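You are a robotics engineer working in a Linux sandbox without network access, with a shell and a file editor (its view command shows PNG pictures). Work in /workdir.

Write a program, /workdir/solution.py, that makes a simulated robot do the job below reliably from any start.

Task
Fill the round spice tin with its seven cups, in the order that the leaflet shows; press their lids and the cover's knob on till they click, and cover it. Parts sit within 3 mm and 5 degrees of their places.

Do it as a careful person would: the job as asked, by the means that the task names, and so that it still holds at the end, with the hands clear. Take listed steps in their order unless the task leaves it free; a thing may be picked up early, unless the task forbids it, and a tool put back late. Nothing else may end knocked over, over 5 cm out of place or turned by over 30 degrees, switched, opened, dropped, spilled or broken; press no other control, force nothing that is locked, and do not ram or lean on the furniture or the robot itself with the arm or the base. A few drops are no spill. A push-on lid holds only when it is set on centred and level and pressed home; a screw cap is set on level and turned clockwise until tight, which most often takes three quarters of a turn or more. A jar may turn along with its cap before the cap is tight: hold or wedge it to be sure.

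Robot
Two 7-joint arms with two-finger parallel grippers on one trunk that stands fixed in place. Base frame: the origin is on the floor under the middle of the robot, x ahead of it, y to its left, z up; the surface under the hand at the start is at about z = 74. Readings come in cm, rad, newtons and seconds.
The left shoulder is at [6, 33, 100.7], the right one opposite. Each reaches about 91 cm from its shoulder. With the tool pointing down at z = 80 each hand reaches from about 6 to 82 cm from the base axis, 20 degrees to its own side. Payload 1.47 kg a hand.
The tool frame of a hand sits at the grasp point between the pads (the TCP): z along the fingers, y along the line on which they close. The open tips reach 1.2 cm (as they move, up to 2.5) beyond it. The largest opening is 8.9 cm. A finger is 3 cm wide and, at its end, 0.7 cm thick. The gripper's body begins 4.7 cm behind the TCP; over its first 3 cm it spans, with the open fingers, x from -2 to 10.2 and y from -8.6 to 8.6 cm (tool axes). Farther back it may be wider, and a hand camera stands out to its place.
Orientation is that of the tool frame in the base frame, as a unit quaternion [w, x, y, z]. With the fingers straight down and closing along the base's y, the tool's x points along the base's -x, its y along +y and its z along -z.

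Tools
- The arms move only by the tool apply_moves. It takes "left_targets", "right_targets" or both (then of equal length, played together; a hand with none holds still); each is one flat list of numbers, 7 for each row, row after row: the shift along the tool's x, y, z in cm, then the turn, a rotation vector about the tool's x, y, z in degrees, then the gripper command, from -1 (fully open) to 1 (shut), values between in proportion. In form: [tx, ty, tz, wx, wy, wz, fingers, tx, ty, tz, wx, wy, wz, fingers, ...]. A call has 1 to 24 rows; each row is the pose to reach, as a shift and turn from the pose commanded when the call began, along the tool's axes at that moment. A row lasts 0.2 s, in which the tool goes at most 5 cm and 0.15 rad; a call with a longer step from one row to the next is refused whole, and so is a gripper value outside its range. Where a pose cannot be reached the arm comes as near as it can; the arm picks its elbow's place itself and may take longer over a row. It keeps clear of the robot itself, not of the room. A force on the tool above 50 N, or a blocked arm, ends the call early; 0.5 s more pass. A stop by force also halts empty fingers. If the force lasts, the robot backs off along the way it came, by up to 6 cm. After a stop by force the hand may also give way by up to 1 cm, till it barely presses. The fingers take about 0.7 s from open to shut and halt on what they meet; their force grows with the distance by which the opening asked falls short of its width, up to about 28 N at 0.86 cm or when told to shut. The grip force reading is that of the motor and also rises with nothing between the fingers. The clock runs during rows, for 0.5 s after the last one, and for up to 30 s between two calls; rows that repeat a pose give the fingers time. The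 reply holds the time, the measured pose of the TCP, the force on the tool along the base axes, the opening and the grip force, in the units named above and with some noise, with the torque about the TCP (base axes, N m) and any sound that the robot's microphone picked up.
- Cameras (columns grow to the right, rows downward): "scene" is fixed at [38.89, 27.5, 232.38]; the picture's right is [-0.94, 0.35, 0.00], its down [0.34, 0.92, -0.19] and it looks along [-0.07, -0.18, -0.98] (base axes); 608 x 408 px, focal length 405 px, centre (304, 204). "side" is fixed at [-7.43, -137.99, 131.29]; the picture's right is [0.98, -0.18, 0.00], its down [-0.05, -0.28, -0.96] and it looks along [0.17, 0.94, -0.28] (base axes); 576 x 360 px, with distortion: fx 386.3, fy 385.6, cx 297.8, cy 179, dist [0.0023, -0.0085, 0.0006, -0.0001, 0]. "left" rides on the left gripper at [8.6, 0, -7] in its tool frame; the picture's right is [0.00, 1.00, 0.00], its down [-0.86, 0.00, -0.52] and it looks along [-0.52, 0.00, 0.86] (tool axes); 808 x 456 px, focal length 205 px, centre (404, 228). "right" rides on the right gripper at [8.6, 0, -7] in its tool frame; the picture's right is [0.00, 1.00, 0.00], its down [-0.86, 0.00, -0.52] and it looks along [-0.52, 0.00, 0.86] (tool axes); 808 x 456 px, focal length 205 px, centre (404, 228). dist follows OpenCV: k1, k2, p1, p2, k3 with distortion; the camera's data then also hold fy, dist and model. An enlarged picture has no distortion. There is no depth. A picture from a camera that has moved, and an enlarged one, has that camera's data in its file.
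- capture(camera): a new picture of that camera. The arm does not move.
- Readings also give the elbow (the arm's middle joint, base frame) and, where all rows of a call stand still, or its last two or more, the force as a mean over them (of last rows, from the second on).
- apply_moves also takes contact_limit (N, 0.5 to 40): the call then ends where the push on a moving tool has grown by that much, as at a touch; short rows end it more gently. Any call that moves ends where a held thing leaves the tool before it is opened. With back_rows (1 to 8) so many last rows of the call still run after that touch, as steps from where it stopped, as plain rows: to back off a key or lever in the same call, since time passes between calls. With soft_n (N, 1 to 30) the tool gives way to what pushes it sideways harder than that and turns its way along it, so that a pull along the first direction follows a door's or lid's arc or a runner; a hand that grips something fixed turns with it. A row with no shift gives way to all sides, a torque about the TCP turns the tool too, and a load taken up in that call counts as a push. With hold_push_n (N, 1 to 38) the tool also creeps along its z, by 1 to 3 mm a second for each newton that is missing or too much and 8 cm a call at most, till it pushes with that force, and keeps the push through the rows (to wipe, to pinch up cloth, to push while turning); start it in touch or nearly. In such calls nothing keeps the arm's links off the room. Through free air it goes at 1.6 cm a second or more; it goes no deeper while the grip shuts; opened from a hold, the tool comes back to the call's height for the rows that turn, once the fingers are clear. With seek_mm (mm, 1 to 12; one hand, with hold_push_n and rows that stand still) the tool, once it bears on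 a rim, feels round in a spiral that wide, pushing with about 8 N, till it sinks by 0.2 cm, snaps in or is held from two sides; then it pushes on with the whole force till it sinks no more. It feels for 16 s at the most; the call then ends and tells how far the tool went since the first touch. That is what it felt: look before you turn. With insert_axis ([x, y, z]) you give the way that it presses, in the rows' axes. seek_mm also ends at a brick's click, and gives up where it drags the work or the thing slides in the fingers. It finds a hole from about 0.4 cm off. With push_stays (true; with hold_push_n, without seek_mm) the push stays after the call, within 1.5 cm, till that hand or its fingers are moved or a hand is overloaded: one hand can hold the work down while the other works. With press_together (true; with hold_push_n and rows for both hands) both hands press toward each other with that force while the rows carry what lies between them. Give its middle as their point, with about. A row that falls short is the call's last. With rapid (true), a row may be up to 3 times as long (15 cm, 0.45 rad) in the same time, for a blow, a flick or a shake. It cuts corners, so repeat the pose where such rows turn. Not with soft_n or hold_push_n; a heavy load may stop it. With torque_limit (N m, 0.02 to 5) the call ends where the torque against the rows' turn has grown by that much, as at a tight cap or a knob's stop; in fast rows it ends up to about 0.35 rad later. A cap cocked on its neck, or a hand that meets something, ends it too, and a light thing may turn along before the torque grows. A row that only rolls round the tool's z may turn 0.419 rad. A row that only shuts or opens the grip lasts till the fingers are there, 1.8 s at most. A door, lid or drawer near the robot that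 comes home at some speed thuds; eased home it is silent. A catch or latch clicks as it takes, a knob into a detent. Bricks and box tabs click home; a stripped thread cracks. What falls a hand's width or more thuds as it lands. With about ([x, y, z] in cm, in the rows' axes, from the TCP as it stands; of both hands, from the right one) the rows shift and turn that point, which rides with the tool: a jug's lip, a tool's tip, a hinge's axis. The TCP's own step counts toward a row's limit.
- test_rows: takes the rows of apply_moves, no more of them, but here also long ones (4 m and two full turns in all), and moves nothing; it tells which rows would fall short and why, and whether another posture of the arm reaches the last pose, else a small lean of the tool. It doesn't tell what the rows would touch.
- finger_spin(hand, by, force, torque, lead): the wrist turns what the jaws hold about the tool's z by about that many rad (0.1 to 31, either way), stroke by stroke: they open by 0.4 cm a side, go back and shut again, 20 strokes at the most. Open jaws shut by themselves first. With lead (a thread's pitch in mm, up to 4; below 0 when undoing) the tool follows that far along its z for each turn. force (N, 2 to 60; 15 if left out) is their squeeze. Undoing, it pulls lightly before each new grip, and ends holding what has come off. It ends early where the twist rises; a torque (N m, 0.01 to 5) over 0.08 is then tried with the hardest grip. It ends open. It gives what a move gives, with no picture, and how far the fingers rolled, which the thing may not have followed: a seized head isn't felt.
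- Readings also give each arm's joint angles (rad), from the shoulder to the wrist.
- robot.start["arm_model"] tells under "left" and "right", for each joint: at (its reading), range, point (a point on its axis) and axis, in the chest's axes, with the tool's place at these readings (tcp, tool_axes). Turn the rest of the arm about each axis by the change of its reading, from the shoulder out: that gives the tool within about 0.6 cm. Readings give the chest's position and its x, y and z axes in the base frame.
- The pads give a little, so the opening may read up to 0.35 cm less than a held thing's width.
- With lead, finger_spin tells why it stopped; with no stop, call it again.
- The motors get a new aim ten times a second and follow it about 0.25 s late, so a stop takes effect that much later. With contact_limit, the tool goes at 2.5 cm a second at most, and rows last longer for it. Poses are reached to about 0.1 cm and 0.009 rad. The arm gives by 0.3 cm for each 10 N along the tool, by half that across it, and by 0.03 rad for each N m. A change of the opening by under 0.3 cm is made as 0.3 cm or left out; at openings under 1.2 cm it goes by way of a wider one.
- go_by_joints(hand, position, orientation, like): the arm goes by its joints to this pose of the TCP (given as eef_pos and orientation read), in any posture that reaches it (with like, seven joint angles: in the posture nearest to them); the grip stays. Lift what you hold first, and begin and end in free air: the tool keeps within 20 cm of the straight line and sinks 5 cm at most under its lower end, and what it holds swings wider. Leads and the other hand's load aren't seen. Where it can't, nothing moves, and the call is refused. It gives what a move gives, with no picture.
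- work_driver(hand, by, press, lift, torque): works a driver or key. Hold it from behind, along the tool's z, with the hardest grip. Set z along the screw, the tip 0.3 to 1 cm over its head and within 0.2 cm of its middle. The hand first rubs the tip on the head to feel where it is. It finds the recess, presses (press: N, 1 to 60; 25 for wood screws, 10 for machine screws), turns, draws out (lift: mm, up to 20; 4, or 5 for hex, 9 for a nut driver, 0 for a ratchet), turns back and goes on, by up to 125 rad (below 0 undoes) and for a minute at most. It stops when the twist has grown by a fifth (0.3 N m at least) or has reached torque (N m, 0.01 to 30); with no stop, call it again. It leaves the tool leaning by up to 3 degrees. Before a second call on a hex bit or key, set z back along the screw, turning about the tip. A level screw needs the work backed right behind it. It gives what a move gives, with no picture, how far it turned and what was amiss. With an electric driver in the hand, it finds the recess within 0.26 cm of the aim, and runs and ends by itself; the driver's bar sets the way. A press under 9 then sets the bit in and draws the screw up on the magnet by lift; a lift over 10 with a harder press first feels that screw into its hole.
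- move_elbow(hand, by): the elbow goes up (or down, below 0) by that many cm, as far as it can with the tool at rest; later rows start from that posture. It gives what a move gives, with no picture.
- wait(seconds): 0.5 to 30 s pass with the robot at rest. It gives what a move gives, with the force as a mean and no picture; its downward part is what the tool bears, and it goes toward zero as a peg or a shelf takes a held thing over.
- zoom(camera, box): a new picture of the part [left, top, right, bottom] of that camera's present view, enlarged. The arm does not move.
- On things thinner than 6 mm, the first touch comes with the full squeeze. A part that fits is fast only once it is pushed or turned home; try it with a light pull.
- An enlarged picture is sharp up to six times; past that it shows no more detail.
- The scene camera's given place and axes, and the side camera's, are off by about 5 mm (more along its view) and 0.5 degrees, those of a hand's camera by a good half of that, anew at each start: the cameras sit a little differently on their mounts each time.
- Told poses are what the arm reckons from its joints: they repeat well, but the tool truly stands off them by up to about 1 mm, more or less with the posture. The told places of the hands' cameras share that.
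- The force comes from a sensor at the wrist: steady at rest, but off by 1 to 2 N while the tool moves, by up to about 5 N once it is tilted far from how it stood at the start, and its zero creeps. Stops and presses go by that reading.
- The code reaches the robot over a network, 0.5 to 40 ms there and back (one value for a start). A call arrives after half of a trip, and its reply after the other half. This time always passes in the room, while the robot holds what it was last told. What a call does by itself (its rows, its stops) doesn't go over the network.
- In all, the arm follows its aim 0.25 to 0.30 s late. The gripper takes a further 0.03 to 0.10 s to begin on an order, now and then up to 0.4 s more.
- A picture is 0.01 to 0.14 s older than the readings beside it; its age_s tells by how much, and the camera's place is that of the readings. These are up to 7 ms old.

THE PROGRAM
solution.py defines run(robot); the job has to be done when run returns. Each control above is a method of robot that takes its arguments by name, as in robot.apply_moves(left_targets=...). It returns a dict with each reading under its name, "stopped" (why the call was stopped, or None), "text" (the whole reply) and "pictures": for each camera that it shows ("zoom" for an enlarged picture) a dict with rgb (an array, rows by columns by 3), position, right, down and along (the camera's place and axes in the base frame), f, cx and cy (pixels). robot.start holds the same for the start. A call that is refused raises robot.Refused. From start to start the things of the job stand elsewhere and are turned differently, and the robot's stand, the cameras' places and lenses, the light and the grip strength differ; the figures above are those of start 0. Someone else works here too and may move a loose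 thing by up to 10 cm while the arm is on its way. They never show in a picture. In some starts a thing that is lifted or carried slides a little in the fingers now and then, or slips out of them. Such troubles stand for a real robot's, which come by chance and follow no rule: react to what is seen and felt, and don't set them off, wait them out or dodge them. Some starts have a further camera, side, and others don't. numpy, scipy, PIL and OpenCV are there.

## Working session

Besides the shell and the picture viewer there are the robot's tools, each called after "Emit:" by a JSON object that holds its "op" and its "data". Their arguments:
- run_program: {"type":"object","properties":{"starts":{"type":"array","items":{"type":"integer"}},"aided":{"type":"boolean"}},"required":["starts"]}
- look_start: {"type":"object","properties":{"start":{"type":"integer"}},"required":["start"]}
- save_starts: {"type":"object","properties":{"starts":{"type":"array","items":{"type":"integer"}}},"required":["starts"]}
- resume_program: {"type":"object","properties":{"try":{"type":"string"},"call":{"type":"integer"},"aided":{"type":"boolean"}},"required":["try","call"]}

Start 0 reads:
clock: 0.0
left_eef_pos: [37.86, 10.07, 109.22]
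left_orientation: [-0.001, -0.002, 1.0, 0.001]
left_ft_force: [0.0, 0.0, 0.0]
left_wrist_torque: [0.0, 0.0, 0.0]
left_grip_width: 8.88
left_gripper_force: 0.1
left_joint angles: [0.73, -0.286, -0.089, 1.976, -0.024, 1.454, -2.492]
left_elbow: [3.91, 35.49, 130.3]
right_eef_pos: [43.12, -16.8, 106.77]
right_orientation: [0.0, 0.0, 1.0, 0.0]
right_ft_force: [0.0, 0.0, 0.0]
right_wrist_torque: [0.0, 0.0, 0.0]
right_grip_width: 8.88
right_gripper_force: 0.0
right_joint angles: [1.145, -0.321, -0.621, 2.011, -0.187, 1.396, -2.562]
right_elbow: [6.7, -39.02, 129.89]
chest position: [0.0, -0.01, 100.7]
chest axes: [[1.0, 0.0005, 0.0], [-0.0005, 1.0, 0.0], [0.0, 0.0, 1.0]]
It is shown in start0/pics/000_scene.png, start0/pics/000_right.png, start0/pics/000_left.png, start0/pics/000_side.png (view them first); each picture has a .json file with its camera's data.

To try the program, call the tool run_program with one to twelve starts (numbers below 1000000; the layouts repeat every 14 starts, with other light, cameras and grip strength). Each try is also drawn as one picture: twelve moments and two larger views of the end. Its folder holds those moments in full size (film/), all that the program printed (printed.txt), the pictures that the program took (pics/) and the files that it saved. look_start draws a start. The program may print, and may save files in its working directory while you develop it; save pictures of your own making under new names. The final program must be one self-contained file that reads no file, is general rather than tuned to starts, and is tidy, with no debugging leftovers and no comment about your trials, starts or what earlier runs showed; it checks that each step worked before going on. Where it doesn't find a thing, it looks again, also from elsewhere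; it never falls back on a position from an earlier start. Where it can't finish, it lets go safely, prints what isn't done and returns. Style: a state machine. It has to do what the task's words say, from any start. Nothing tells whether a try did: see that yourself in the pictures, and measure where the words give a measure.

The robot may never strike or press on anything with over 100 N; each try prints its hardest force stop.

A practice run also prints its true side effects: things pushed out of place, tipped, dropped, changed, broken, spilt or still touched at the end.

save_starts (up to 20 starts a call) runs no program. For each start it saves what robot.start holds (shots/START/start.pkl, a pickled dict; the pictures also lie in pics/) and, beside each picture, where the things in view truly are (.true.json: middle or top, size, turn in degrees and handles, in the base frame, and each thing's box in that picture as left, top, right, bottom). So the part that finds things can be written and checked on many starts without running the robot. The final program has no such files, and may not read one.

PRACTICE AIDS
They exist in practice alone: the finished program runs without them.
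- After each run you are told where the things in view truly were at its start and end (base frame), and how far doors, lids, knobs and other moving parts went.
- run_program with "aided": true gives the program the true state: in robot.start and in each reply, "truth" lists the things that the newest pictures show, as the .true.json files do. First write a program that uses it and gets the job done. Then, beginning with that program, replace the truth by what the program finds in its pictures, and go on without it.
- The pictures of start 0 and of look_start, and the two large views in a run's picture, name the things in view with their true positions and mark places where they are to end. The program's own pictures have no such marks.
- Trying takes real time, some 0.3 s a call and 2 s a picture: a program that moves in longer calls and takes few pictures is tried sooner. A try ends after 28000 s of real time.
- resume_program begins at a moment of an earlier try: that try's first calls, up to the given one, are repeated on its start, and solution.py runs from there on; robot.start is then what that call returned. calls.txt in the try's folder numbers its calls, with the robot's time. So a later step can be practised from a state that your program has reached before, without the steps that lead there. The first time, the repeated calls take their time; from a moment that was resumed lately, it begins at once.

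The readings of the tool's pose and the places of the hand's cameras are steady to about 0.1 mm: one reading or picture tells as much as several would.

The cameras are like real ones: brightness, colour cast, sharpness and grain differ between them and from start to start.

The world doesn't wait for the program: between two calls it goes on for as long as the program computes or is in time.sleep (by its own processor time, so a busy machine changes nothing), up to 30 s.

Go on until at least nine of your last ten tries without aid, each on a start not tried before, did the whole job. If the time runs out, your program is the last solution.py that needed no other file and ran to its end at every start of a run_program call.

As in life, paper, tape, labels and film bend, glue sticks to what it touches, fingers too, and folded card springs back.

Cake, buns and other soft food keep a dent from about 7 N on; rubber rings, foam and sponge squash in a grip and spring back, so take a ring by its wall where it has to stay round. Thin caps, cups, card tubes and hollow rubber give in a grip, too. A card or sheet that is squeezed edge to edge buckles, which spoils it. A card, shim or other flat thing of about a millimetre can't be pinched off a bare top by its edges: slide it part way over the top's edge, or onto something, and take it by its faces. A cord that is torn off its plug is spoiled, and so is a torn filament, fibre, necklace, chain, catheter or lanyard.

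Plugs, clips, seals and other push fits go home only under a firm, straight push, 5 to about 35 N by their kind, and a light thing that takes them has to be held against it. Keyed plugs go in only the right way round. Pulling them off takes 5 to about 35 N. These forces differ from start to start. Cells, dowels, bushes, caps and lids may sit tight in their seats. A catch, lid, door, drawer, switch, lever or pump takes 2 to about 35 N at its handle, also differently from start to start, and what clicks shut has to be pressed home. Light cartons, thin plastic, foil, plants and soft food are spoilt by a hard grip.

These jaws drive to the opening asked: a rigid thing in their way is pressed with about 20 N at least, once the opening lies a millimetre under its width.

```bash
cd /workdir; ls -laR . | head -50; for f in start0/pics/*.json; do echo $f; cat $f; echo; done; nproc; free -g; python3 -V
```

```text
.:
total 16
drwxr-xr-x  4 agent agent 4096 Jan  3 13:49 .
drwxr-xr-x 22 root  root  4096 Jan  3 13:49 ..
drwxr-xr-x  2 agent agent 4096 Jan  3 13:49 pics
drwxr-xr-x  3 agent agent 4096 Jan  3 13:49 start0

./pics:
total 8
drwxr-xr-x 2 agent agent 4096 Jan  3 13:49 .
drwxr-xr-x 4 agent agent 4096 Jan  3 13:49 ..

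./start0:
total 12
drwxr-xr-x 3 agent agent 4096 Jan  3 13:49 .
drwxr-xr-x 4 agent agent 4096 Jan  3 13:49 ..
drwxr-xr-x 2 agent agent 4096 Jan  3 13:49 pics

./start0/pics:
total 1660
drwxr-xr-x 2 agent agent   4096 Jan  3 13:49 .
drwxr-xr-x 3 agent agent   4096 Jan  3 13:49 ..
-rw-r--r-- 1 agent agent    192 Jan  1  1970 000_left.json
-rw-r--r-- 1 agent agent 573153 Jan  1  1970 000_left.png
-rw-r--r-- 1 agent agent    194 Jan  1  1970 000_right.json
-rw-r--r-- 1 agent agent 438874 Jan  1  1970 000_right.png
-rw-r--r-- 1 agent agent    194 Jan  1  1970 000_scene.json
-rw-r--r-- 1 agent agent 365501 Jan  1  1970 000_scene.png
-rw-r--r-- 1 agent agent    277 Jan  1  1970 000_side.json
-rw-r--r-- 1 agent agent 290059 Jan  1  1970 000_side.png
start0/pics/000_left.json
{"position": [29.21, 9.95, 116.21], "right": [-0.0021, 1.0, 0.0016], "down": [0.8576, 0.0009, 0.5144], "along": [0.5144, 0.0024, -0.8576], "f": 204.7, "cx": 404.0, "cy": 228.0, "age_s": 0.016}
start0/pics/000_right.json
{"position": [34.37, -16.74, 113.74], "right": [0.0002, 1.0, 0.0004], "down": [0.8563, -0.0004, 0.5164], "along": [0.5164, 0.0003, -0.8563], "f": 204.7, "cx": 404.0, "cy": 228.0, "age_s": 0.046}
start0/pics/000_scene.json
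{"position": [38.89, 27.5, 232.38], "right": [-0.9369, 0.3495, 0.0], "down": [0.3431, 0.9197, -0.191], "along": [-0.0667, -0.1789, -0.9816], "f": 404.8, "cx": 304.0, "cy": 204.0, "age_s": 0.098}
start0/pics/000_side.json
{"position": [-7.43, -137.99, 131.29], "right": [0.9835, -0.1809, 0.0], "down": [-0.0515, -0.2801, -0.9586], "along": [0.1734, 0.9428, -0.2848], "f": 386.3, "cx": 297.8, "cy": 179.0, "fy": 385.6, "dist": [0.0023, -0.0085, 0.0006, -0.0001, 0], "model": "radial", "age_s": 0.084}
2
               total        used        free      shared  buff/cache   available
Mem:               3           0           3           0           0           3
Swap:              0           0           0
Python 3.13.15
```

View /workdir/start0/pics/000_scene.png

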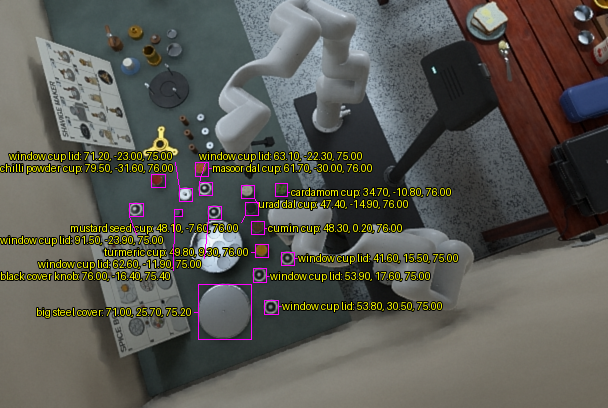

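View /workdir/start0/pics/000_right.png

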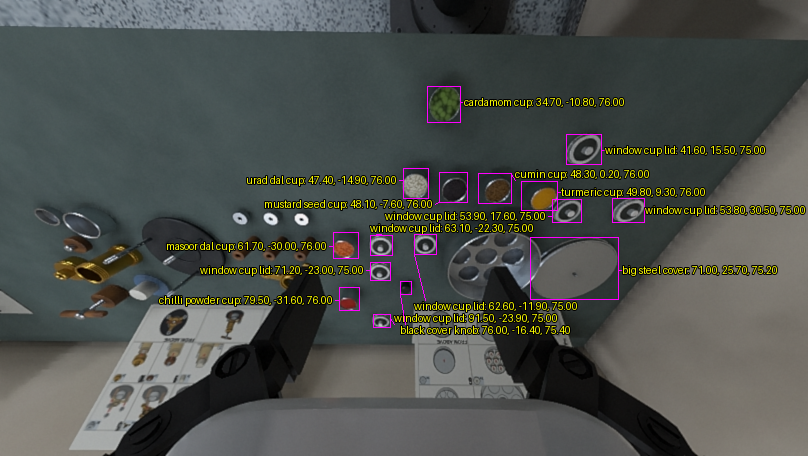

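View /workdir/start0/pics/000_left.png

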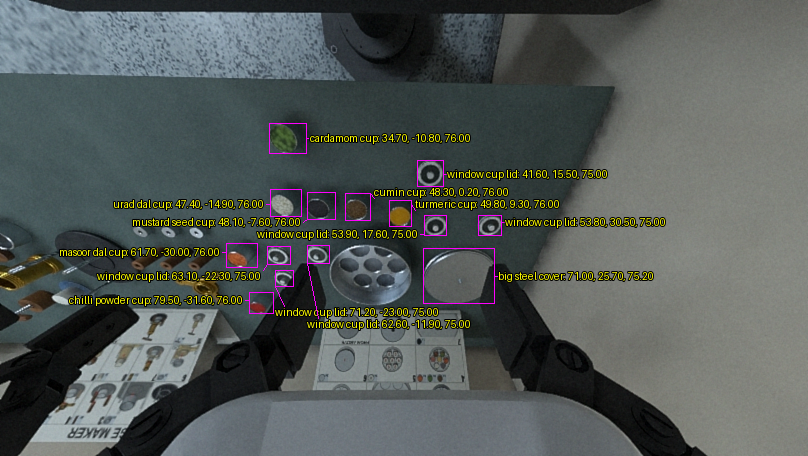

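View /workdir/start0/pics/000_side.png

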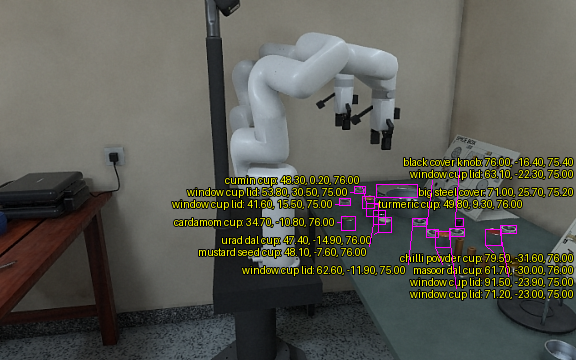

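Emit:
{"op": "save_starts", "data": {"starts": [0,1,2,3,4,5,6,7,8,9,10,11,12,13]}}

```text
shots/0: start.pkl, pics/000_scene.true.json, pics/000_right.true.json, pics/000_left.true.json, pics/000_side.true.json
shots/1: start.pkl, pics/000_scene.true.json, pics/000_right.true.json, pics/000_left.true.json, pics/000_side.true.json
shots/2: start.pkl, pics/000_scene.true.json, pics/000_right.true.json, pics/000_left.true.json, pics/000_side.true.json
shots/3: start.pkl, pics/000_scene.true.json, pics/000_right.true.json, pics/000_left.true.json, pics/000_side.true.json
shots/4: start.pkl, pics/000_scene.true.json, pics/000_right.true.json, pics/000_left.true.json, pics/000_side.true.json
shots/5: start.pkl, pics/000_scene.true.json, pics/000_right.true.json, pics/000_left.true.json, pics/000_side.true.json
shots/6: start.pkl, pics/000_scene.true.json, pics/000_right.true.json, pics/000_left.true.json, pics/000_side.true.json
shots/7: start.pkl, pics/000_scene.true.json, pics/000_right.true.json, pics/000_left.true.json, pics/000_side.true.json
shots/8: start.pkl, pics/000_scene.true.json, pics/000_right.true.json, pics/000_left.true.json, pics/000_side.true.json
shots/9: start.pkl, pics/000_scene.true.json, pics/000_right.true.json, pics/000_left.true.json, pics/000_side.true.json
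shots/10: start.pkl, pics/000_scene.true.json, pics/000_right.true.json, pics/000_left.true.json, pics/000_side.true.json
shots/11: start.pkl, pics/000_scene.true.json, pics/000_right.true.json, pics/000_left.true.json, pics/000_side.true.json
shots/12: start.pkl, pics/000_scene.true.json, pics/000_right.true.json, pics/000_left.true.json, pics/000_side.true.json
shots/13: start.pkl, pics/000_scene.true.json, pics/000_right.true.json, pics/000_left.true.json, pics/000_side.true.json
```

```bash
cd /workdir; ls shots/0 shots/0/pics; cat shots/0/pics/000_scene.true.json; echo; python3 -c "
import pickle
d=pickle.load(open('shots/0/start.pkl','rb'))
for k,v in d.items():
    if k=='pictures':
        for c,p in v.items(): print(c,{a:(b.shape if hasattr(b,'shape') and b.ndim==3 else b) for a,b in p.items()})
    else: print(k,repr(v))
"
```

```text
shots/0:
pics
start.pkl

shots/0/pics:
000_left.json
000_left.png
000_left.true.json
000_right.json
000_right.png
000_right.true.json
000_scene.json
000_scene.png
000_scene.true.json
000_side.json
000_side.png
000_side.true.json
{"time_s": 0.0, "things": [{"name": "turmeric cup", "centre": [49.8, 9.3, 76.0], "size": [4.6, 4.6, 4.0], "yaw": 69.0, "tilt": 0, "foot_top_z": [74.0, 78.0], "box": [255, 244, 268, 257]}, {"name": "chilli powder cup", "centre": [79.5, -31.6, 76.0], "size": [4.6, 4.6, 4.0], "yaw": 130.0, "tilt": 0, "foot_top_z": [74.0, 78.0], "box": [151, 174, 165, 187]}, {"name": "urad dal cup", "centre": [47.4, -14.9, 76.0], "size": [4.6, 4.6, 4.0], "yaw": -18.0, "tilt": 0, "foot_top_z": [74.0, 78.0], "box": [241, 185, 254, 198]}, {"name": "mustard seed cup", "centre": [48.1, -7.6, 76.0], "size": [4.6, 4.6, 4.0], "yaw": 92.0, "tilt": 0, "foot_top_z": [74.0, 78.0], "box": [245, 202, 258, 215]}, {"name": "masoor dal cup",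 "centre": [61.7, -30.0, 76.0], "size": [4.6, 4.6, 4.0], "yaw": 100.0, "tilt": 0, "foot_top_z": [74.0, 78.0], "box": [195, 162, 208, 176]}, {"name": "cardamom cup", "centre": [34.7, -10.8, 76.0], "size": [4.6, 4.6, 4.0], "yaw": -34.0, "tilt": 0, "foot_top_z": [74.0, 78.0], "box": [275, 183, 287, 196]}, {"name": "cumin cup", "centre": [48.3, 0.2, 76.0], "size": [4.6, 4.6, 4.0], "yaw": 101.0, "tilt": 0, "foot_top_z": [74.0, 78.0], "box": [251, 221, 264, 234]}, {"name": "big steel cover", "centre": [71.0, 25.7, 75.2], "size": [20.2, 20.2, 2.4], "yaw": 87.0, "tilt": 0, "foot_top_z": [74.0, 76.3], "box": [198, 284, 251, 339]}, {"name": "window cup lid", "centre": [53.9, 17.6, 75.0], "size": [5.2, 5.1, 2.0], "yaw": -72.0, "tilt": 0, "foot_top_z": [74.0, 76.0], "box": [253, 268, 266, 282]}, {"name": "window cup lid", "centre": [41.6, 15.5, 75.0], "size": [5.2, 5.1, 2.0], "yaw": 76.0, "tilt": 0, "foot_top_z": [74.0, 76.0], "box": [281, 252, 294, 265]}, {"name": "window cup lid", "centre": [53.8, 30.5, 75.0], "size": [5.2, 5.1, 2.0], "yaw": 179.0, "tilt": 0, "foot_top_z": [74.0, 76.0], "box": [264, 300, 278, 314]}, {"name": "window cup lid", "centre": [91.5, -23.9, 75.0], "size": [5.2, 5.1, 2.0], "yaw": -48.0, "tilt": 0, "foot_top_z": [74.0, 76.0], "box": [129, 203, 143, 216]}, {"name": "window cup lid", "centre": [63.1, -22.3, 75.0], "size": [5.2, 5.1, 2.0], "yaw": -81.0, "tilt": 0, "foot_top_z": [74.0, 76.0], "box": [199, 182, 212, 195]}, {"name": "window cup lid", "centre": [71.2, -23.0, 75.0], "size": [5.2, 5.1, 2.0], "yaw": -25.0, "tilt": 0, "foot_top_z": [74.0, 76.0], "box": [179, 188, 192, 201]}, {"name": "window cup lid", "centre": [62.6, -11.9, 75.0], "size": [5.2, 5.1, 2.0], "yaw": -179.0, "tilt": 0, "foot_top_z": [74.0, 76.0], "box": [208, 206, 221, 219]}, {"name": "black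 cover knob", "centre": [76.0, -16.4, 75.4], "size": [2.8, 2.8, 2.7], "yaw": -174.0, "tilt": 0, "foot_top_z": [74.0, 76.7], "box": [174, 209, 182, 216]}]}
stopped None
text 'clock: 0.0\nleft_eef_pos: [37.86, 10.07, 109.22]\nleft_orientation: [-0.001, -0.002, 1.0, 0.001]\nleft_ft_force: [0.0, 0.0, 0.0]\nleft_wrist_torque: [0.0, 0.0, 0.0]\nleft_grip_width: 8.88\nleft_gripper_force: 0.1\nleft_joint angles: [0.73, -0.286, -0.089, 1.976, -0.024, 1.454, -2.492]\nleft_elbow: [3.91, 35.49, 130.3]\nright_eef_pos: [43.12, -16.8, 106.77]\nright_orientation: [0.0, 0.0, 1.0, 0.0]\nright_ft_force: [0.0, 0.0, 0.0]\nright_wrist_torque: [0.0, 0.0, 0.0]\nright_grip_width: 8.88\nright_gripper_force: 0.0\nright_joint angles: [1.145, -0.321, -0.621, 2.011, -0.187, 1.396, -2.562]\nright_elbow: [6.7, -39.02, 129.89]\nchest position: [0.0, -0.01, 100.7]\nchest axes: [[1.0, 0.0005, 0.0], [-0.0005, 1.0, 0.0], [0.0, 0.0, 1.0]]'
clock 0.0
left_eef_pos [37.86, 10.07, 109.22]
left_orientation [-0.001, -0.002, 1.0, 0.001]
left_ft_force [0.0, 0.0, 0.0]
left_wrist_torque [0.0, 0.0, 0.0]
left_grip_width 8.88
left_gripper_force 0.1
left_joint angles [0.73, -0.286, -0.089, 1.976, -0.024, 1.454, -2.492]
left_elbow [3.91, 35.49, 130.3]
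right_eef_pos [43.12, -16.8, 106.77]
right_orientation [0.0, 0.0, 1.0, 0.0]
right_ft_force [0.0, 0.0, 0.0]
right_wrist_torque [0.0, 0.0, 0.0]
right_grip_width 8.88
right_gripper_force 0.0
right_joint angles [1.145, -0.321, -0.621, 2.011, -0.187, 1.396, -2.562]
right_elbow [6.7, -39.02, 129.89]
chest position [0.0, -0.01, 100.7]
chest axes [[1.0, 0.0005, 0.0], [-0.0005, 1.0, 0.0], [0.0, 0.0, 1.0]]
scene {'position': array([ 38.89,  27.5 , 232.38]), 'right': array([-0.9369,  0.3495,  0.    ]), 'down': array([ 0.3431,  0.9197, -0.191 ]), 'along': array([-0.0667, -0.1789, -0.9816]), 'f': 404.8, 'cx': 304.0, 'cy': 204.0, 'age_s': 0.098, 'rgb': (408, 608, 3)}
right {'position': array([ 34.37, -16.74, 113.74]), 'right': array([2.e-04, 1.e+00, 4.e-04]), 'down': array([ 8.563e-01, -4.000e-04,  5.164e-01]), 'along': array([ 5.164e-01,  3.000e-04, -8.563e-01]), 'f': 204.7, 'cx': 404.0, 'cy': 228.0, 'age_s': 0.046, 'rgb': (456, 808, 3)}
left {'position': array([ 29.21,   9.95, 116.21]), 'right': array([-0.0021,  1.    ,  0.0016]), 'down': array([0.8576, 0.0009, 0.5144]), 'along': array([ 0.5144,  0.0024, -0.8576]), 'f': 204.7, 'cx': 404.0, 'cy': 228.0, 'age_s': 0.016, 'rgb': (456, 808, 3)}
side {'position': array([  -7.43, -137.99,  131.29]), 'right': array([ 0.9835, -0.1809,  0.    ]), 'down': array([-0.0515, -0.2801, -0.9586]), 'along': array([ 0.1734,  0.9428, -0.2848]), 'f': 386.3, 'cx': 297.8, 'cy': 179.0, 'fy': 385.6, 'dist': array([ 0.0023, -0.0085,  0.0006, -0.0001,  0.    ]), 'model': 'radial', 'age_s': 0.084, 'rgb': (360, 576, 3)}
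arm_model {'left': {'at': [0.72955, -0.28623, -0.08884, 1.97501, -0.02513, 1.45438, -2.49198], 'range': [[-3.05433, 3.05433], [-2.02458, 2.05949], [-3.05433, 3.05433], [-0.05236, 3.15905], [-3.05433, 3.05433], [-1.65806, 3.10669], [-3.05433, 3.05433]], 'point': [[6.0, 33.0, 0.0], [6.0, 33.0, 0.0], [-0.17, 38.52, 28.11], [3.88, 35.52, 29.58], [31.86, 14.61, 33.21], [31.86, 14.61, 33.21], [37.9, 10.04, 23.5]], 'axis': [[0.0, 0.0, -1.0], [0.6666, 0.7454, 0.0], [0.2105, -0.1883, -0.9593], [0.6005, 0.7992, -0.025], [-0.792, 0.5989, 0.1186], [0.6031, 0.7977, 0.0], [0.0019, -0.0014, 1.0]], 'slides': [False, False, False, False, False, False, False], 'tcp': [37.87, 10.06, 8.52], 'tool_axes': [[-1.0, -0.0022, 0.0019], [-0.0022, 1.0, 0.0015], [-0.0019, 0.0014, -1.0]]}, 'right': {'at': [1.14441, -0.32044, -0.62204, 2.01079, -0.18727, 1.39661, -2.56197], 'range': [[-3.05433, 3.05433], [-2.02458, 2.05949], [-3.05433, 3.05433], [-0.05236, 3.15905], [-3.05433, 3.05433], [-1.65806, 3.10669], [-3.05433, 3.05433]], 'point': [[6.0, -33.0, 0.0], [6.0, -33.0, 0.0], [2.18, -41.4, 27.81], [6.64, -38.98, 29.15], [36.76, -20.99, 30.74], [36.76, -20.99, 30.74], [43.12, -16.82, 21.04]], 'axis': [[0.0, 0.0, 1.0], [-0.9105, 0.4136, 0.0], [-0.1302, -0.2867, 0.9491], [-0.5112, 0.8396, 0.1835], [0.8241, 0.5395, -0.1728], [-0.5477, 0.8367, 0.0001], [0.0004, 0.0004, -1.0]], 'slides': [False, False, False, False, False, False, False], 'tcp': [43.13, -16.82, 6.06], 'tool_axes': [[-1.0, 0.0001, -0.0004], [0.0001, 1.0, 0.0004], [0.0004, 0.0004, -1.0]]}}
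```

```bash
cd /workdir; mkdir -p tmp; cat > tmp/mont.py <<'E'
import pickle,numpy as np,cv2,json
from PIL import Image
ims=[]
for s in range(14):
    d=pickle.load(open(f'shots/{s}/start.pkl','rb'))
    p=d['pictures']['scene']
    im=p['rgb'].copy(); print(s,{c:(q['rgb'].shape,q['f']) for c,q in d['pictures'].items()},p['position'],d['left_eef_pos'],d['right_eef_pos'])
    im=cv2.resize(im,(608,408))
    cv2.putText(im,str(s),(5,25),0,1,(255,255,0),2)
    ims.append(im)
for k in range(2):
    a=ims[k*7:k*7+7]+[ims[0]*0]*2
    Image.fromarray(np.vstack([np.hstack(a[i*3:i*3+3]) for i in range(3)])).save(f'tmp/m{k}.png')
for s in range(14):
    T={}
    for c in ['scene','left','right','side']:
        try: t=json.load(open(f'shots/{s}/pics/000_{c}.true.json'))['things']
        except: continue
        for x in t: T[(x['name'],tuple(x['centre']))]=x
    print('---',s,len(T))
    for k in sorted(T): print('  ',k,T[k]['size'],T[k]['yaw'],T[k]['tilt'],T[k]['foot_top_z'],{a:b for a,b in T[k].items() if a not in('name','centre','size','yaw','tilt','foot_top_z','box')})
E
python3 tmp/mont.py > tmp/o.txt; head -70 tmp/o.txt
```

```text
0 {'scene': ((408, 608, 3), 404.8), 'right': ((456, 808, 3), 204.7), 'left': ((456, 808, 3), 204.7), 'side': ((360, 576, 3), 386.3)} [ 38.89  27.5  232.38] [37.86, 10.07, 109.22] [43.12, -16.8, 106.77]
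1 {'scene': ((408, 608, 3), 560.5), 'right': ((456, 808, 3), 204.7), 'left': ((456, 808, 3), 204.7), 'side': ((360, 576, 3), 479.8)} [  66.65 -114.13  210.35] [44.11, 13.85, 101.53] [44.85, -36.18, 100.71]
2 {'scene': ((408, 608, 3), 372.4), 'right': ((456, 808, 3), 204.7), 'left': ((456, 808, 3), 204.7), 'side': ((360, 576, 3), 483.1)} [-39.03 -29.96 233.76] [44.68, 11.86, 102.52] [40.48, -22.48, 105.41]
3 {'scene': ((408, 608, 3), 521.5), 'right': ((456, 808, 3), 204.7), 'left': ((456, 808, 3), 204.7), 'side': ((360, 576, 3), 493.4)} [-72.22 -58.28 207.29] [44.1, 14.17, 101.33] [40.38, -32.03, 109.18]
4 {'scene': ((408, 608, 3), 415.7), 'right': ((456, 808, 3), 204.7), 'left': ((456, 808, 3), 204.7), 'side': ((360, 576, 3), 476.9)} [   5.94 -119.4   172.53] [42.13, 19.12, 106.58] [45.07, -10.09, 103.87]
5 {'scene': ((408, 608, 3), 365.3), 'right': ((456, 808, 3), 204.7), 'left': ((456, 808, 3), 204.7), 'side': ((360, 576, 3), 476.4)} [ 78.85 -39.32 196.12] [39.15, 24.7, 109.53] [44.91, -11.16, 100.69]
6 {'scene': ((408, 608, 3), 452.9), 'right': ((456, 808, 3), 204.7), 'left': ((456, 808, 3), 204.7), 'side': ((360, 576, 3), 401.5)} [ 10.42 -14.09 231.15] [43.31, 31.27, 102.04] [45.23, -9.9, 100.26]
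7 {'scene': ((408, 608, 3), 476.1), 'right': ((456, 808, 3), 204.7), 'left': ((456, 808, 3), 204.7), 'side': ((360, 576, 3), 493.4)} [-29.27 -35.61 228.37] [43.0, 17.12, 102.42] [42.43, -18.38, 108.33]
8 {'scene': ((408, 608, 3), 389.2), 'right': ((456, 808, 3), 204.7), 'left': ((456, 808, 3), 204.7), 'side': ((360, 576, 3), 369.1)} [ 83.89 -51.36 191.23] [37.48, 11.19, 109.02] [42.31, -18.75, 106.6]
9 {'scene': ((408, 608, 3), 461.0), 'right': ((456, 808, 3), 204.7), 'left': ((456, 808, 3), 204.7), 'side': ((360, 576, 3), 382.3)} [ 15.05  41.24 234.48] [42.01, 33.05, 105.42] [37.95, -9.59, 108.18]
10 {'scene': ((408, 608, 3), 365.9), 'right': ((456, 808, 3), 204.7), 'left': ((456, 808, 3), 204.7), 'side': ((360, 576, 3), 381.0)} [ 50.48  41.32 224.29] [41.13, 21.23, 103.52] [45.27, -9.61, 105.04]
11 {'scene': ((408, 608, 3), 431.1), 'right': ((456, 808, 3), 204.7), 'left': ((456, 808, 3), 204.7), 'side': ((360, 576, 3), 493.4)} [ -4.13 -27.46 232.1 ] [42.9, 17.45, 106.2] [42.88, -17.39, 102.93]
12 {'scene': ((408, 608, 3), 432.1), 'right': ((456, 808, 3), 204.7), 'left': ((456, 808, 3), 204.7), 'side': ((360, 576, 3), 386.9)} [ 46.62  34.38 227.14] [43.92, 14.54, 104.92] [42.36, -18.67, 107.6]
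13 {'scene': ((408, 608, 3), 416.4), 'right': ((456, 808, 3), 204.7), 'left': ((456, 808, 3), 204.7), 'side': ((360, 576, 3), 472.6)} [  7.04 -20.31 232.45] [39.21, 24.55, 109.26] [43.49, -15.8, 105.17]
--- 0 16
   ('big steel cover', (71.0, 25.7, 75.2)) [20.2, 20.2, 2.4] 87.0 0 [74.0, 76.3] {}
   ('black cover knob', (76.0, -16.4, 75.4)) [2.8, 2.8, 2.7] -174.0 0 [74.0, 76.7] {}
   ('cardamom cup', (34.7, -10.8, 76.0)) [4.6, 4.6, 4.0] -34.0 0 [74.0, 78.0] {}
   ('chilli powder cup', (79.5, -31.6, 76.0)) [4.6, 4.6, 4.0] 130.0 0 [74.0, 78.0] {}
   ('cumin cup', (48.3, 0.2, 76.0)) [4.6, 4.6, 4.0] 101.0 0 [74.0, 78.0] {}
   ('masoor dal cup', (61.7, -30.0, 76.0)) [4.6, 4.6, 4.0] 100.0 0 [74.0, 78.0] {}
   ('mustard seed cup', (48.1, -7.6, 76.0)) [4.6, 4.6, 4.0] 92.0 0 [74.0, 78.0] {}
   ('turmeric cup', (49.8, 9.3, 76.0)) [4.6, 4.6, 4.0] 69.0 0 [74.0, 78.0] {}
   ('urad dal cup', (47.4, -14.9, 76.0)) [4.6, 4.6, 4.0] -18.0 0 [74.0, 78.0] {}
   ('window cup lid', (41.6, 15.5, 75.0)) [5.2, 5.1, 2.0] 76.0 0 [74.0, 76.0] {}
   ('window cup lid', (53.8, 30.5, 75.0)) [5.2, 5.1, 2.0] 179.0 0 [74.0, 76.0] {}
   ('window cup lid', (53.9, 17.6, 75.0)) [5.2, 5.1, 2.0] -72.0 0 [74.0, 76.0] {}
   ('window cup lid', (62.6, -11.9, 75.0)) [5.2, 5.1, 2.0] -179.0 0 [74.0, 76.0] {}
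   ('window cup lid', (63.1, -22.3, 75.0)) [5.2, 5.1, 2.0] -81.0 0 [74.0, 76.0] {}
   ('window cup lid', (71.2, -23.0, 75.0)) [5.2, 5.1, 2.0] -25.0 0 [74.0, 76.0] {}
   ('window cup lid', (91.5, -23.9, 75.0)) [5.2, 5.1, 2.0] -48.0 0 [74.0, 76.0] {}
--- 1 16
   ('big steel cover', (78.6, 19.2, 75.2)) [20.2, 20.2, 2.4] 74.0 0 [74.0, 76.3] {}
   ('black cover knob', (86.9, -30.4, 75.4)) [2.8, 2.8, 2.7] 68.0 0 [74.0, 76.7] {}
   ('cardamom cup', (67.3, -34.1, 76.0)) [4.6, 4.6, 4.0] 154.0 0 [74.0, 78.0] {}
   ('chilli powder cup', (75.8, -18.5, 76.0)) [4.6, 4.6, 4.0] 72.0 0 [74.0, 78.0] {}
   ('cumin cup', (44.5, -23.5, 76.0)) [4.6, 4.6, 4.0] 130.0 0 [74.0, 78.0] {}
   ('masoor dal cup', (88.7, -38.5, 76.0)) [4.6, 4.6, 4.0] -166.0 0 [74.0, 78.0] {}
   ('mustard seed cup', (64.9, -18.2, 76.0)) [4.6, 4.6, 4.0] 69.0 0 [74.0, 78.0] {}
   ('turmeric cup', (45.0, -6.7, 76.0)) [4.6, 4.6, 4.0] 20.0 0 [74.0, 78.0] {}
   ('urad dal cup', (35.3, -17.8, 76.0)) [4.6, 4.6, 4.0] 17.0 0 [74.0, 78.0] {}
   ('window cup lid', (40.5, 20.3, 75.0)) [5.2, 5.1, 2.0] -2.0 0 [74.0, 76.0] {}
   ('window cup lid', (47.4, -15.6, 75.0)) [5.2, 5.1, 2.0] 87.0 0 [74.0, 76.0] {}
   ('window cup lid', (50.1, 8.3, 75.0)) [5.2, 5.1, 2.0] 104.0 0 [74.0, 76.0] {}
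   ('window cup lid', (55.0, -26.9, 75.0)) [5.2, 5.1, 2.0] 113.0 0 [74.0, 76.0] {}
   ('window cup lid', (61.6, 32.4, 75.0)) [5.2, 5.1, 2.0] 106.0 0 [74.0, 76.0] {}
   ('window cup lid', (67.0, -26.9, 75.0)) [5.2, 5.1, 2.0] 81.0 0 [74.0, 76.0] {}
   ('window cup lid', (75.2, -37.3, 75.0)) [5.2, 5.1, 2.0] -171.0 0 [74.0, 76.0] {}
--- 2 16
   ('big steel cover', (66.3, 28.9, 75.2)) [20.2, 20.2, 2.4] 92.0 0 [74.0, 76.3] {}
   ('black cover knob', (89.3, -29.8, 75.4)) [2.8, 2.8, 2.7] -98.0 0 [74.0, 76.7] {}
   ('cardamom cup', (54.3, -10.8, 76.0)) [4.6, 4.6, 4.0] 84.0 0 [74.0, 78.0] {}
   ('chilli powder cup', (91.5, -15.7, 76.0)) [4.6, 4.6, 4.0] 138.0 0 [74.0, 78.0] {}
   ('cumin cup', (35.0, -26.2, 76.0)) [4.6, 4.6, 4.0] 4.0 0 [74.0, 78.0] {}
   ('masoor dal cup', (56.0, -19.0, 76.0)) [4.6, 4.6, 4.0] -145.0 0 [74.0, 78.0] {}
   ('mustard seed cup', (42.3, 15.1, 76.0)) [4.6, 4.6, 4.0] -86.0 0 [74.0, 78.0] {}
   ('turmeric cup', (45.0, -11.0, 76.0)) [4.6, 4.6, 4.0] 144.0 0 [74.0, 78.0] {}
   ('urad dal cup', (51.5, -28.6, 76.0)) [4.6, 4.6, 4.0] -176.0 0 [74.0, 78.0] {}
   ('window cup lid', (33.9, 15.9, 75.0)) [5.2, 5.1, 2.0] 35.0 0 [74.0, 76.0] {}
   ('window cup lid', (36.0, 36.4, 75.0)) [5.2, 5.1, 2.0] -145.0 0 [74.0, 76.0] {}
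   ('window cup lid', (44.1, -20.8, 75.0)) [5.2, 5.1, 2.0] -72.0 0 [74.0, 76.0] {}
   ('window cup lid', (47.2, 36.8, 75.0)) [5.2, 5.1, 2.0] 143.0 0 [74.0, 76.0] {}
   ('window cup lid', (66.4, -18.6, 75.0)) [5.2, 5.1, 2.0] 60.0 0 [74.0, 76.0] {}
   ('window cup lid', (69.8, -30.3, 75.0)) [5.2, 5.1, 2.0] 42.0 0 [74.0, 76.0] {}
   ('window cup lid', (75.7, -14.6, 75.0)) [5.2, 5.1, 2.0] 105.0 0 [74.0, 76.0] {}
--- 3 16
   ('big steel cover', (64.4, 30.3, 75.2)) [20.2, 20.2, 2.4] 90.0 0 [74.0, 76.3] {}
   ('black cover knob', (43.4, -34.6, 75.4)) [2.8, 2.8, 2.7] -126.0 0 [74.0, 76.7] {}
   ('cardamom cup', (65.2, -28.2, 76.0)) [4.6, 4.6, 4.0] 77.0 0 [74.0, 78.0] {}
   ('chilli powder cup', (62.4, -8.1, 76.0)) [4.6, 4.6, 4.0] 109.0 0 [74.0, 78.0] {}
```

View /workdir/tmp/m0.png

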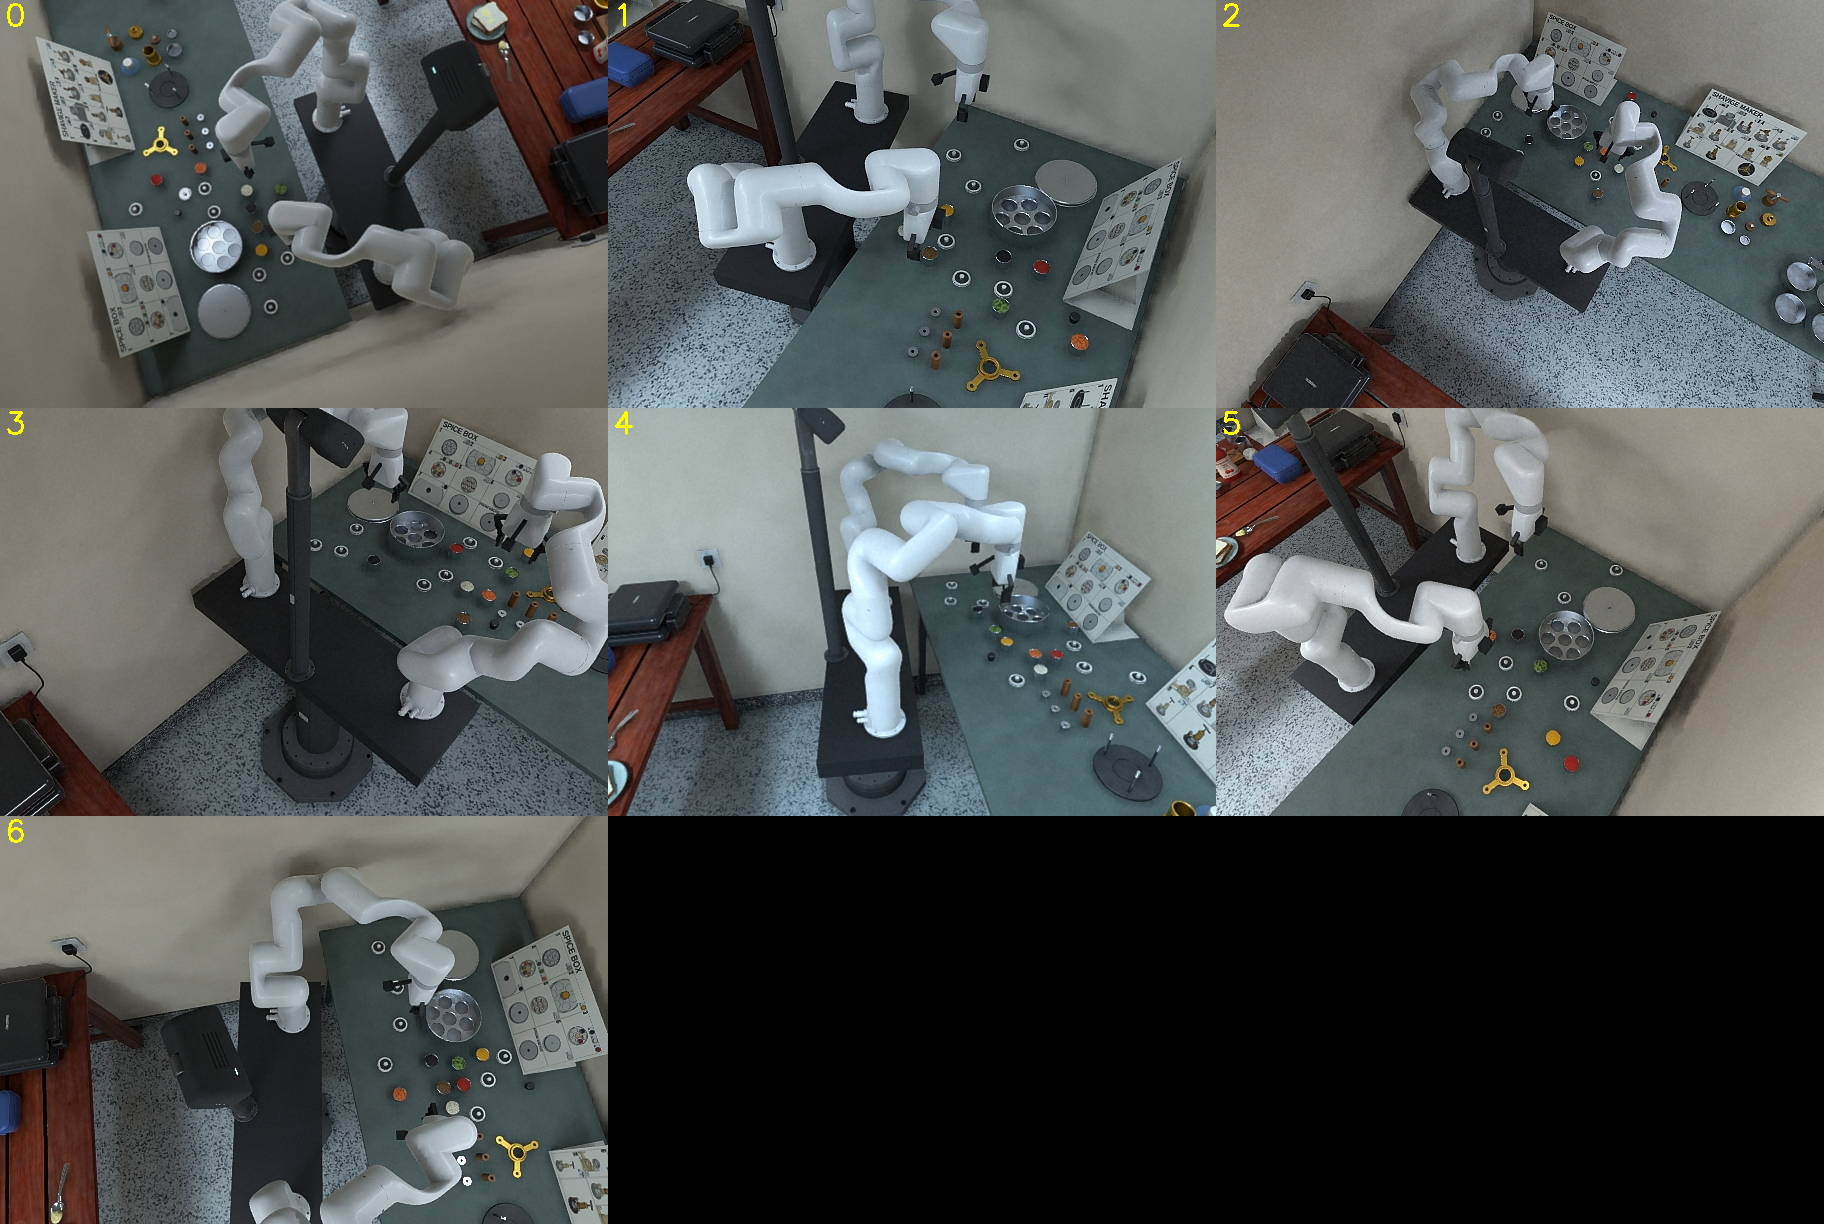

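View /workdir/tmp/m1.png

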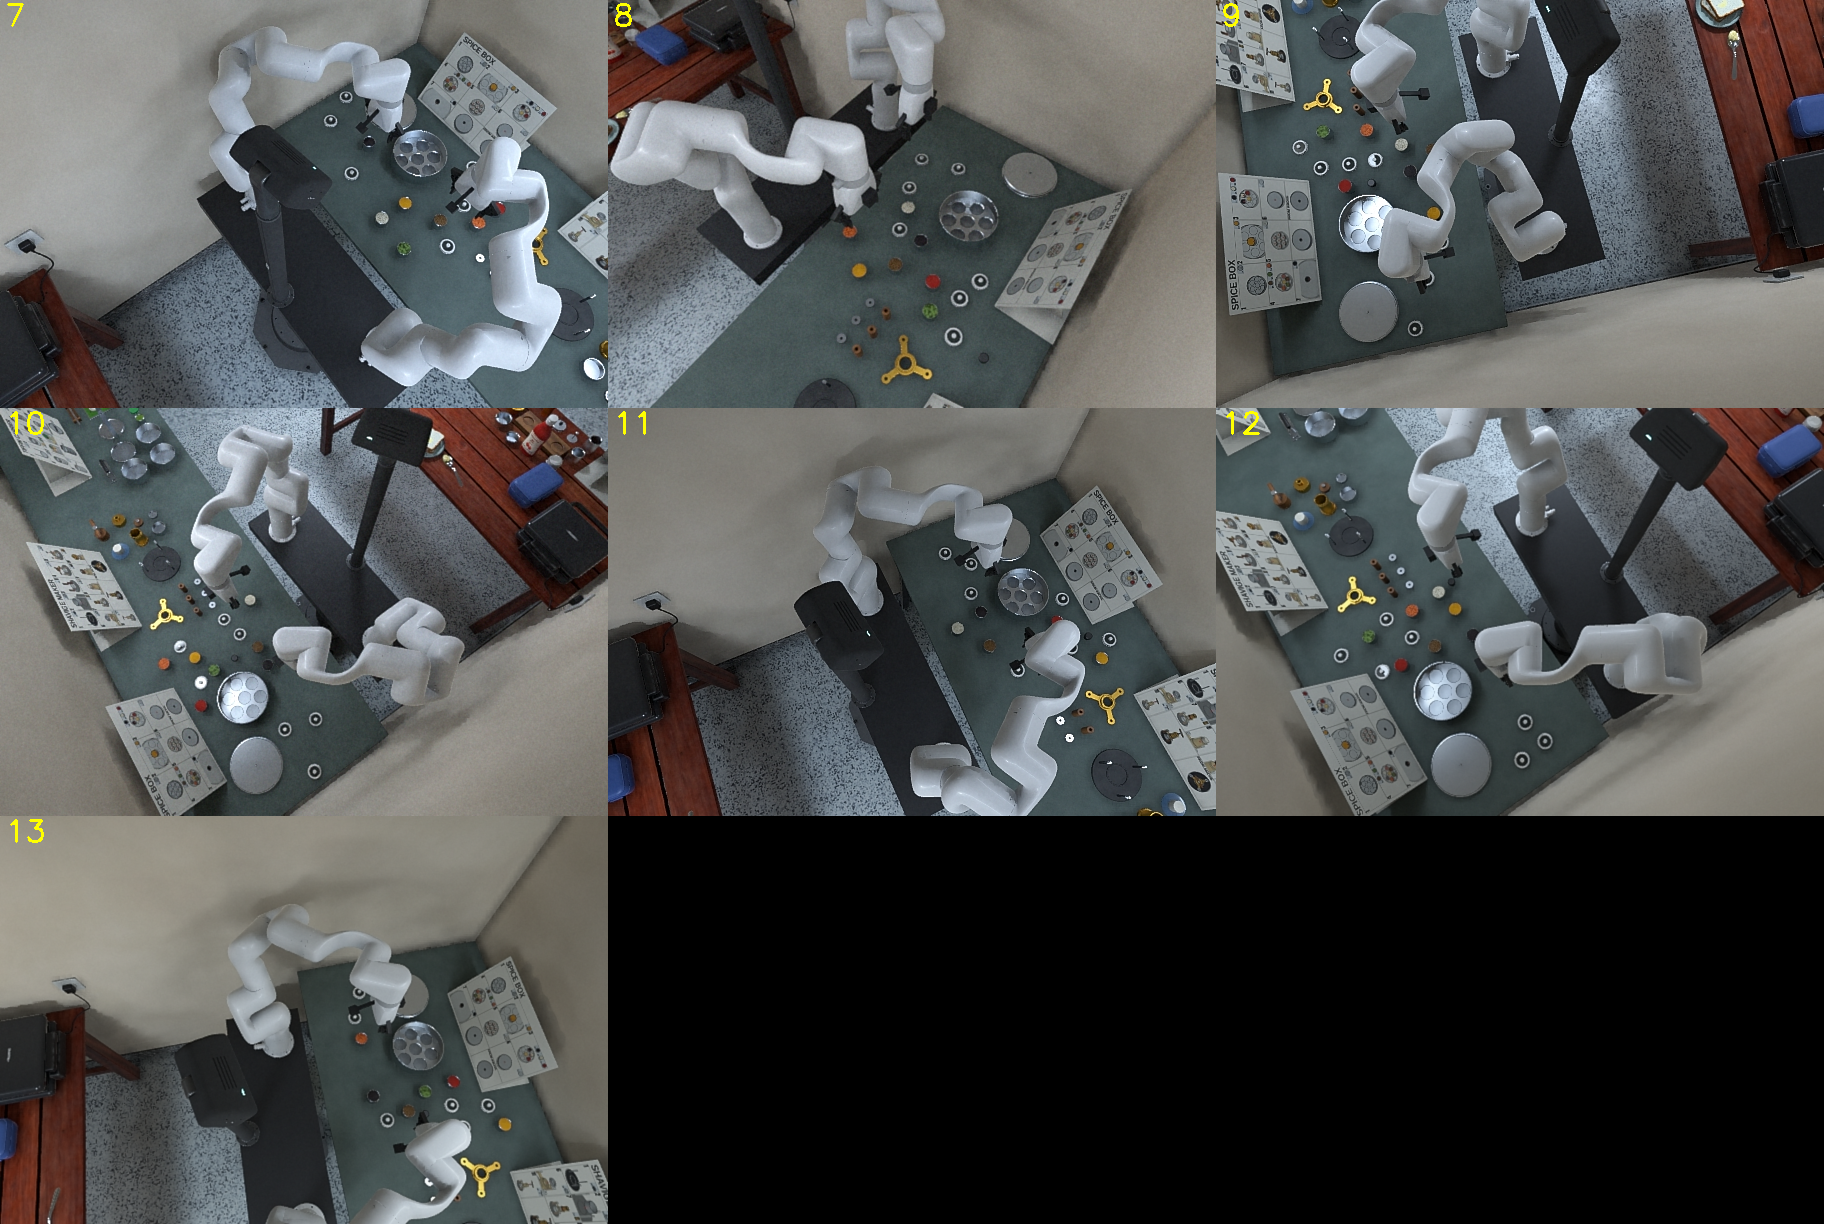

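```bash
cd /workdir; python3 - <<'E'
import json
import numpy as np
allp={}
for s in range(14):
    T={}
    for c in ['scene','left','right','side']:
        try: t=json.load(open(f'shots/{s}/pics/000_{c}.true.json'))['things']
        except: continue
        for x in t: T[(x['name'],tuple(x['centre']))]=x
    print('---',s,len(T))
    print('; '.join(f"{k[0].split()[0][:5]} {k[1][0]:.0f},{k[1][1]:.0f}" for k in sorted(T)))
    P=np.array([k[1][:2] for k in T if 'big' not in k[0]])
    D=np.linalg.norm(P[:,None]-P[None],axis=2)+np.eye(len(P))*99
    print('   mind',D.min().round(1),'z',set(k[1][2] for k in T), 'reach',max(min(np.hypot(p[0]-6,p[1]-33),np.hypot(p[0]-6,p[1]+33)) for p in P).round(1))
E
cat > solution.py <<'E'
import numpy as np
def run(robot):
    r=robot.zoom(camera='left',box=[300,290,490,410])
    r=robot.zoom(camera='left',box=[320,230,420,320])
    r=robot.zoom(camera='scene',box=[80,220,200,365])
    r=robot.zoom(camera='scene',box=[180,210,260,290])
    print(r['text'], {k:v for k,v in r['pictures']['zoom'].items() if k!='rgb'}, r['pictures']['zoom']['rgb'].shape, r.keys())
    print([a for a in dir(robot) if not a.startswith('_')])
E
```

```text
--- 0 16
big 71,26; black 76,-16; carda 35,-11; chill 80,-32; cumin 48,0; masoo 62,-30; musta 48,-8; turme 50,9; urad 47,-15; windo 42,16; windo 54,30; windo 54,18; windo 63,-12; windo 63,-22; windo 71,-23; windo 92,-24
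   mind 7.3 z {75.0, 75.2, 76.0, 75.4} reach 86.0
--- 1 16
big 79,19; black 87,-30; carda 67,-34; chill 76,-18; cumin 44,-24; masoo 89,-38; musta 65,-18; turme 45,-7; urad 35,-18; windo 40,20; windo 47,-16; windo 50,8; windo 55,-27; windo 62,32; windo 67,-27; windo 75,-37
   mind 7.2 z {75.0, 75.2, 76.0, 75.4} reach 82.9
--- 2 16
big 66,29; black 89,-30; carda 54,-11; chill 92,-16; cumin 35,-26; masoo 56,-19; musta 42,15; turme 45,-11; urad 52,-29; windo 34,16; windo 36,36; windo 44,-21; windo 47,37; windo 66,-19; windo 70,-30; windo 76,-15
   mind 8.4 z {75.0, 75.2, 76.0, 75.4} reach 87.2
--- 3 16
big 64,30; black 43,-35; carda 65,-28; chill 62,-8; cumin 37,-27; masoo 51,-28; musta 38,10; turme 78,-28; urad 50,-20; windo 32,32; windo 36,23; windo 43,-8; windo 49,26; windo 52,-11; windo 69,-21; windo 72,-9
   mind 7.4 z {75.0, 75.2, 76.0, 75.4} reach 72.3
--- 4 16
big 68,37; black 45,-9; carda 50,4; chill 68,-13; cumin 80,4; masoo 60,-11; musta 46,18; turme 52,-4; urad 59,-20; windo 38,30; windo 41,44; windo 51,-20; windo 51,27; windo 76,-17; windo 78,-5; windo 92,-24
   mind 7.6 z {75.0, 75.2, 76.0, 75.4} reach 86.5
--- 5 16
big 68,39; black 77,10; carda 58,4; chill 83,-18; cumin 55,-17; masoo 37,3; musta 45,10; turme 74,-14; urad 35,-10; windo 35,43; windo 45,-15; windo 47,-1; windo 51,34; windo 56,-9; windo 62,57; windo 74,-1
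   mind 8.1 z {75.0, 75.2, 76.0, 75.4} reach 78.3
--- 6 16
big 66,57; black 88,8; carda 63,15; chill 64,8; cumin 57,7; masoo 42,4; musta 54,16; turme 72,18; urad 60,0; windo 38,60; windo 38,15; windo 44,44; windo 45,30; windo 69,-2; windo 74,10; windo 80,18
   mind 6.9 z {75.0, 75.2, 76.0, 75.4} reach 85.3
--- 7 16
big 68,33; black 87,-18; carda 31,-13; chill 68,-22; cumin 48,-13; masoo 58,-22; musta 50,25; turme 43,-1; urad 33,-1; windo 37,20; windo 45,-21; windo 46,43; windo 58,48; windo 61,-14; windo 74,-16; windo 75,-5
   mind 8.5 z {75.0, 75.2, 76.0, 75.4} reach 82.7
--- 8 16
big 66,43; black 87,-22; carda 67,-21; chill 63,-13; cumin 50,-16; masoo 31,-16; musta 51,-4; turme 42,-24; urad 40,3; windo 30,25; windo 34,11; windo 42,-4; windo 44,29; windo 72,-12; windo 74,-3; windo 77,-22
   mind 7.5 z {75.0, 75.2, 76.0, 75.4} reach 81.5
--- 9 16
big 70,43; black 58,-0; carda 71,-22; chill 67,-1; cumin 35,-6; masoo 56,-19; musta 44,-0; turme 40,16; urad 45,-10; windo 40,26; windo 48,37; windo 55,52; windo 56,-8; windo 65,-9; windo 75,-10; windo 81,-20
   mind 8.3 z {75.0, 75.2, 76.0, 75.4} reach 76.0
--- 10 16
big 74,41; black 57,3; carda 66,2; chill 78,10; cumin 47,5; masoo 81,-13; musta 48,14; turme 70,-7; urad 38,-13; windo 46,42; windo 50,-5; windo 51,-14; windo 58,37; windo 58,56; windo 72,-16; windo 74,2
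   mind 7.2 z {75.0, 75.2, 76.0, 75.4} reach 77.6
--- 11 16
big 68,33; black 75,-17; carda 59,-13; chill 67,-7; cumin 39,-4; masoo 62,-25; musta 43,9; turme 74,-26; urad 32,7; windo 43,38; windo 44,18; windo 45,-16; windo 50,29; windo 68,-18; windo 75,0; windo 82,-21
   mind 7.7 z {75.0, 75.2, 76.0, 75.4} reach 77.4
--- 12 16
big 70,34; black 44,-25; carda 79,-20; chill 73,-5; cumin 60,-6; masoo 62,-21; musta 46,-3; turme 48,-14; urad 50,-23; windo 42,41; windo 44,32; windo 51,43; windo 66,-13; windo 72,-24; windo 81,-7; windo 91,-19
   mind 6.1 z {75.0, 75.2, 76.0, 75.4} reach 86.3
--- 13 16
big 61,45; black 56,-4; carda 57,3; chill 69,5; cumin 49,-3; masoo 38,28; musta 38,5; turme 82,-13; urad 56,-12; windo 38,38; windo 42,-4; windo 43,49; windo 56,61; windo 67,-3; windo 68,-12; windo 80,-5
   mind 6.4 z {75.0, 75.2, 76.0, 75.4} reach 79.1
```

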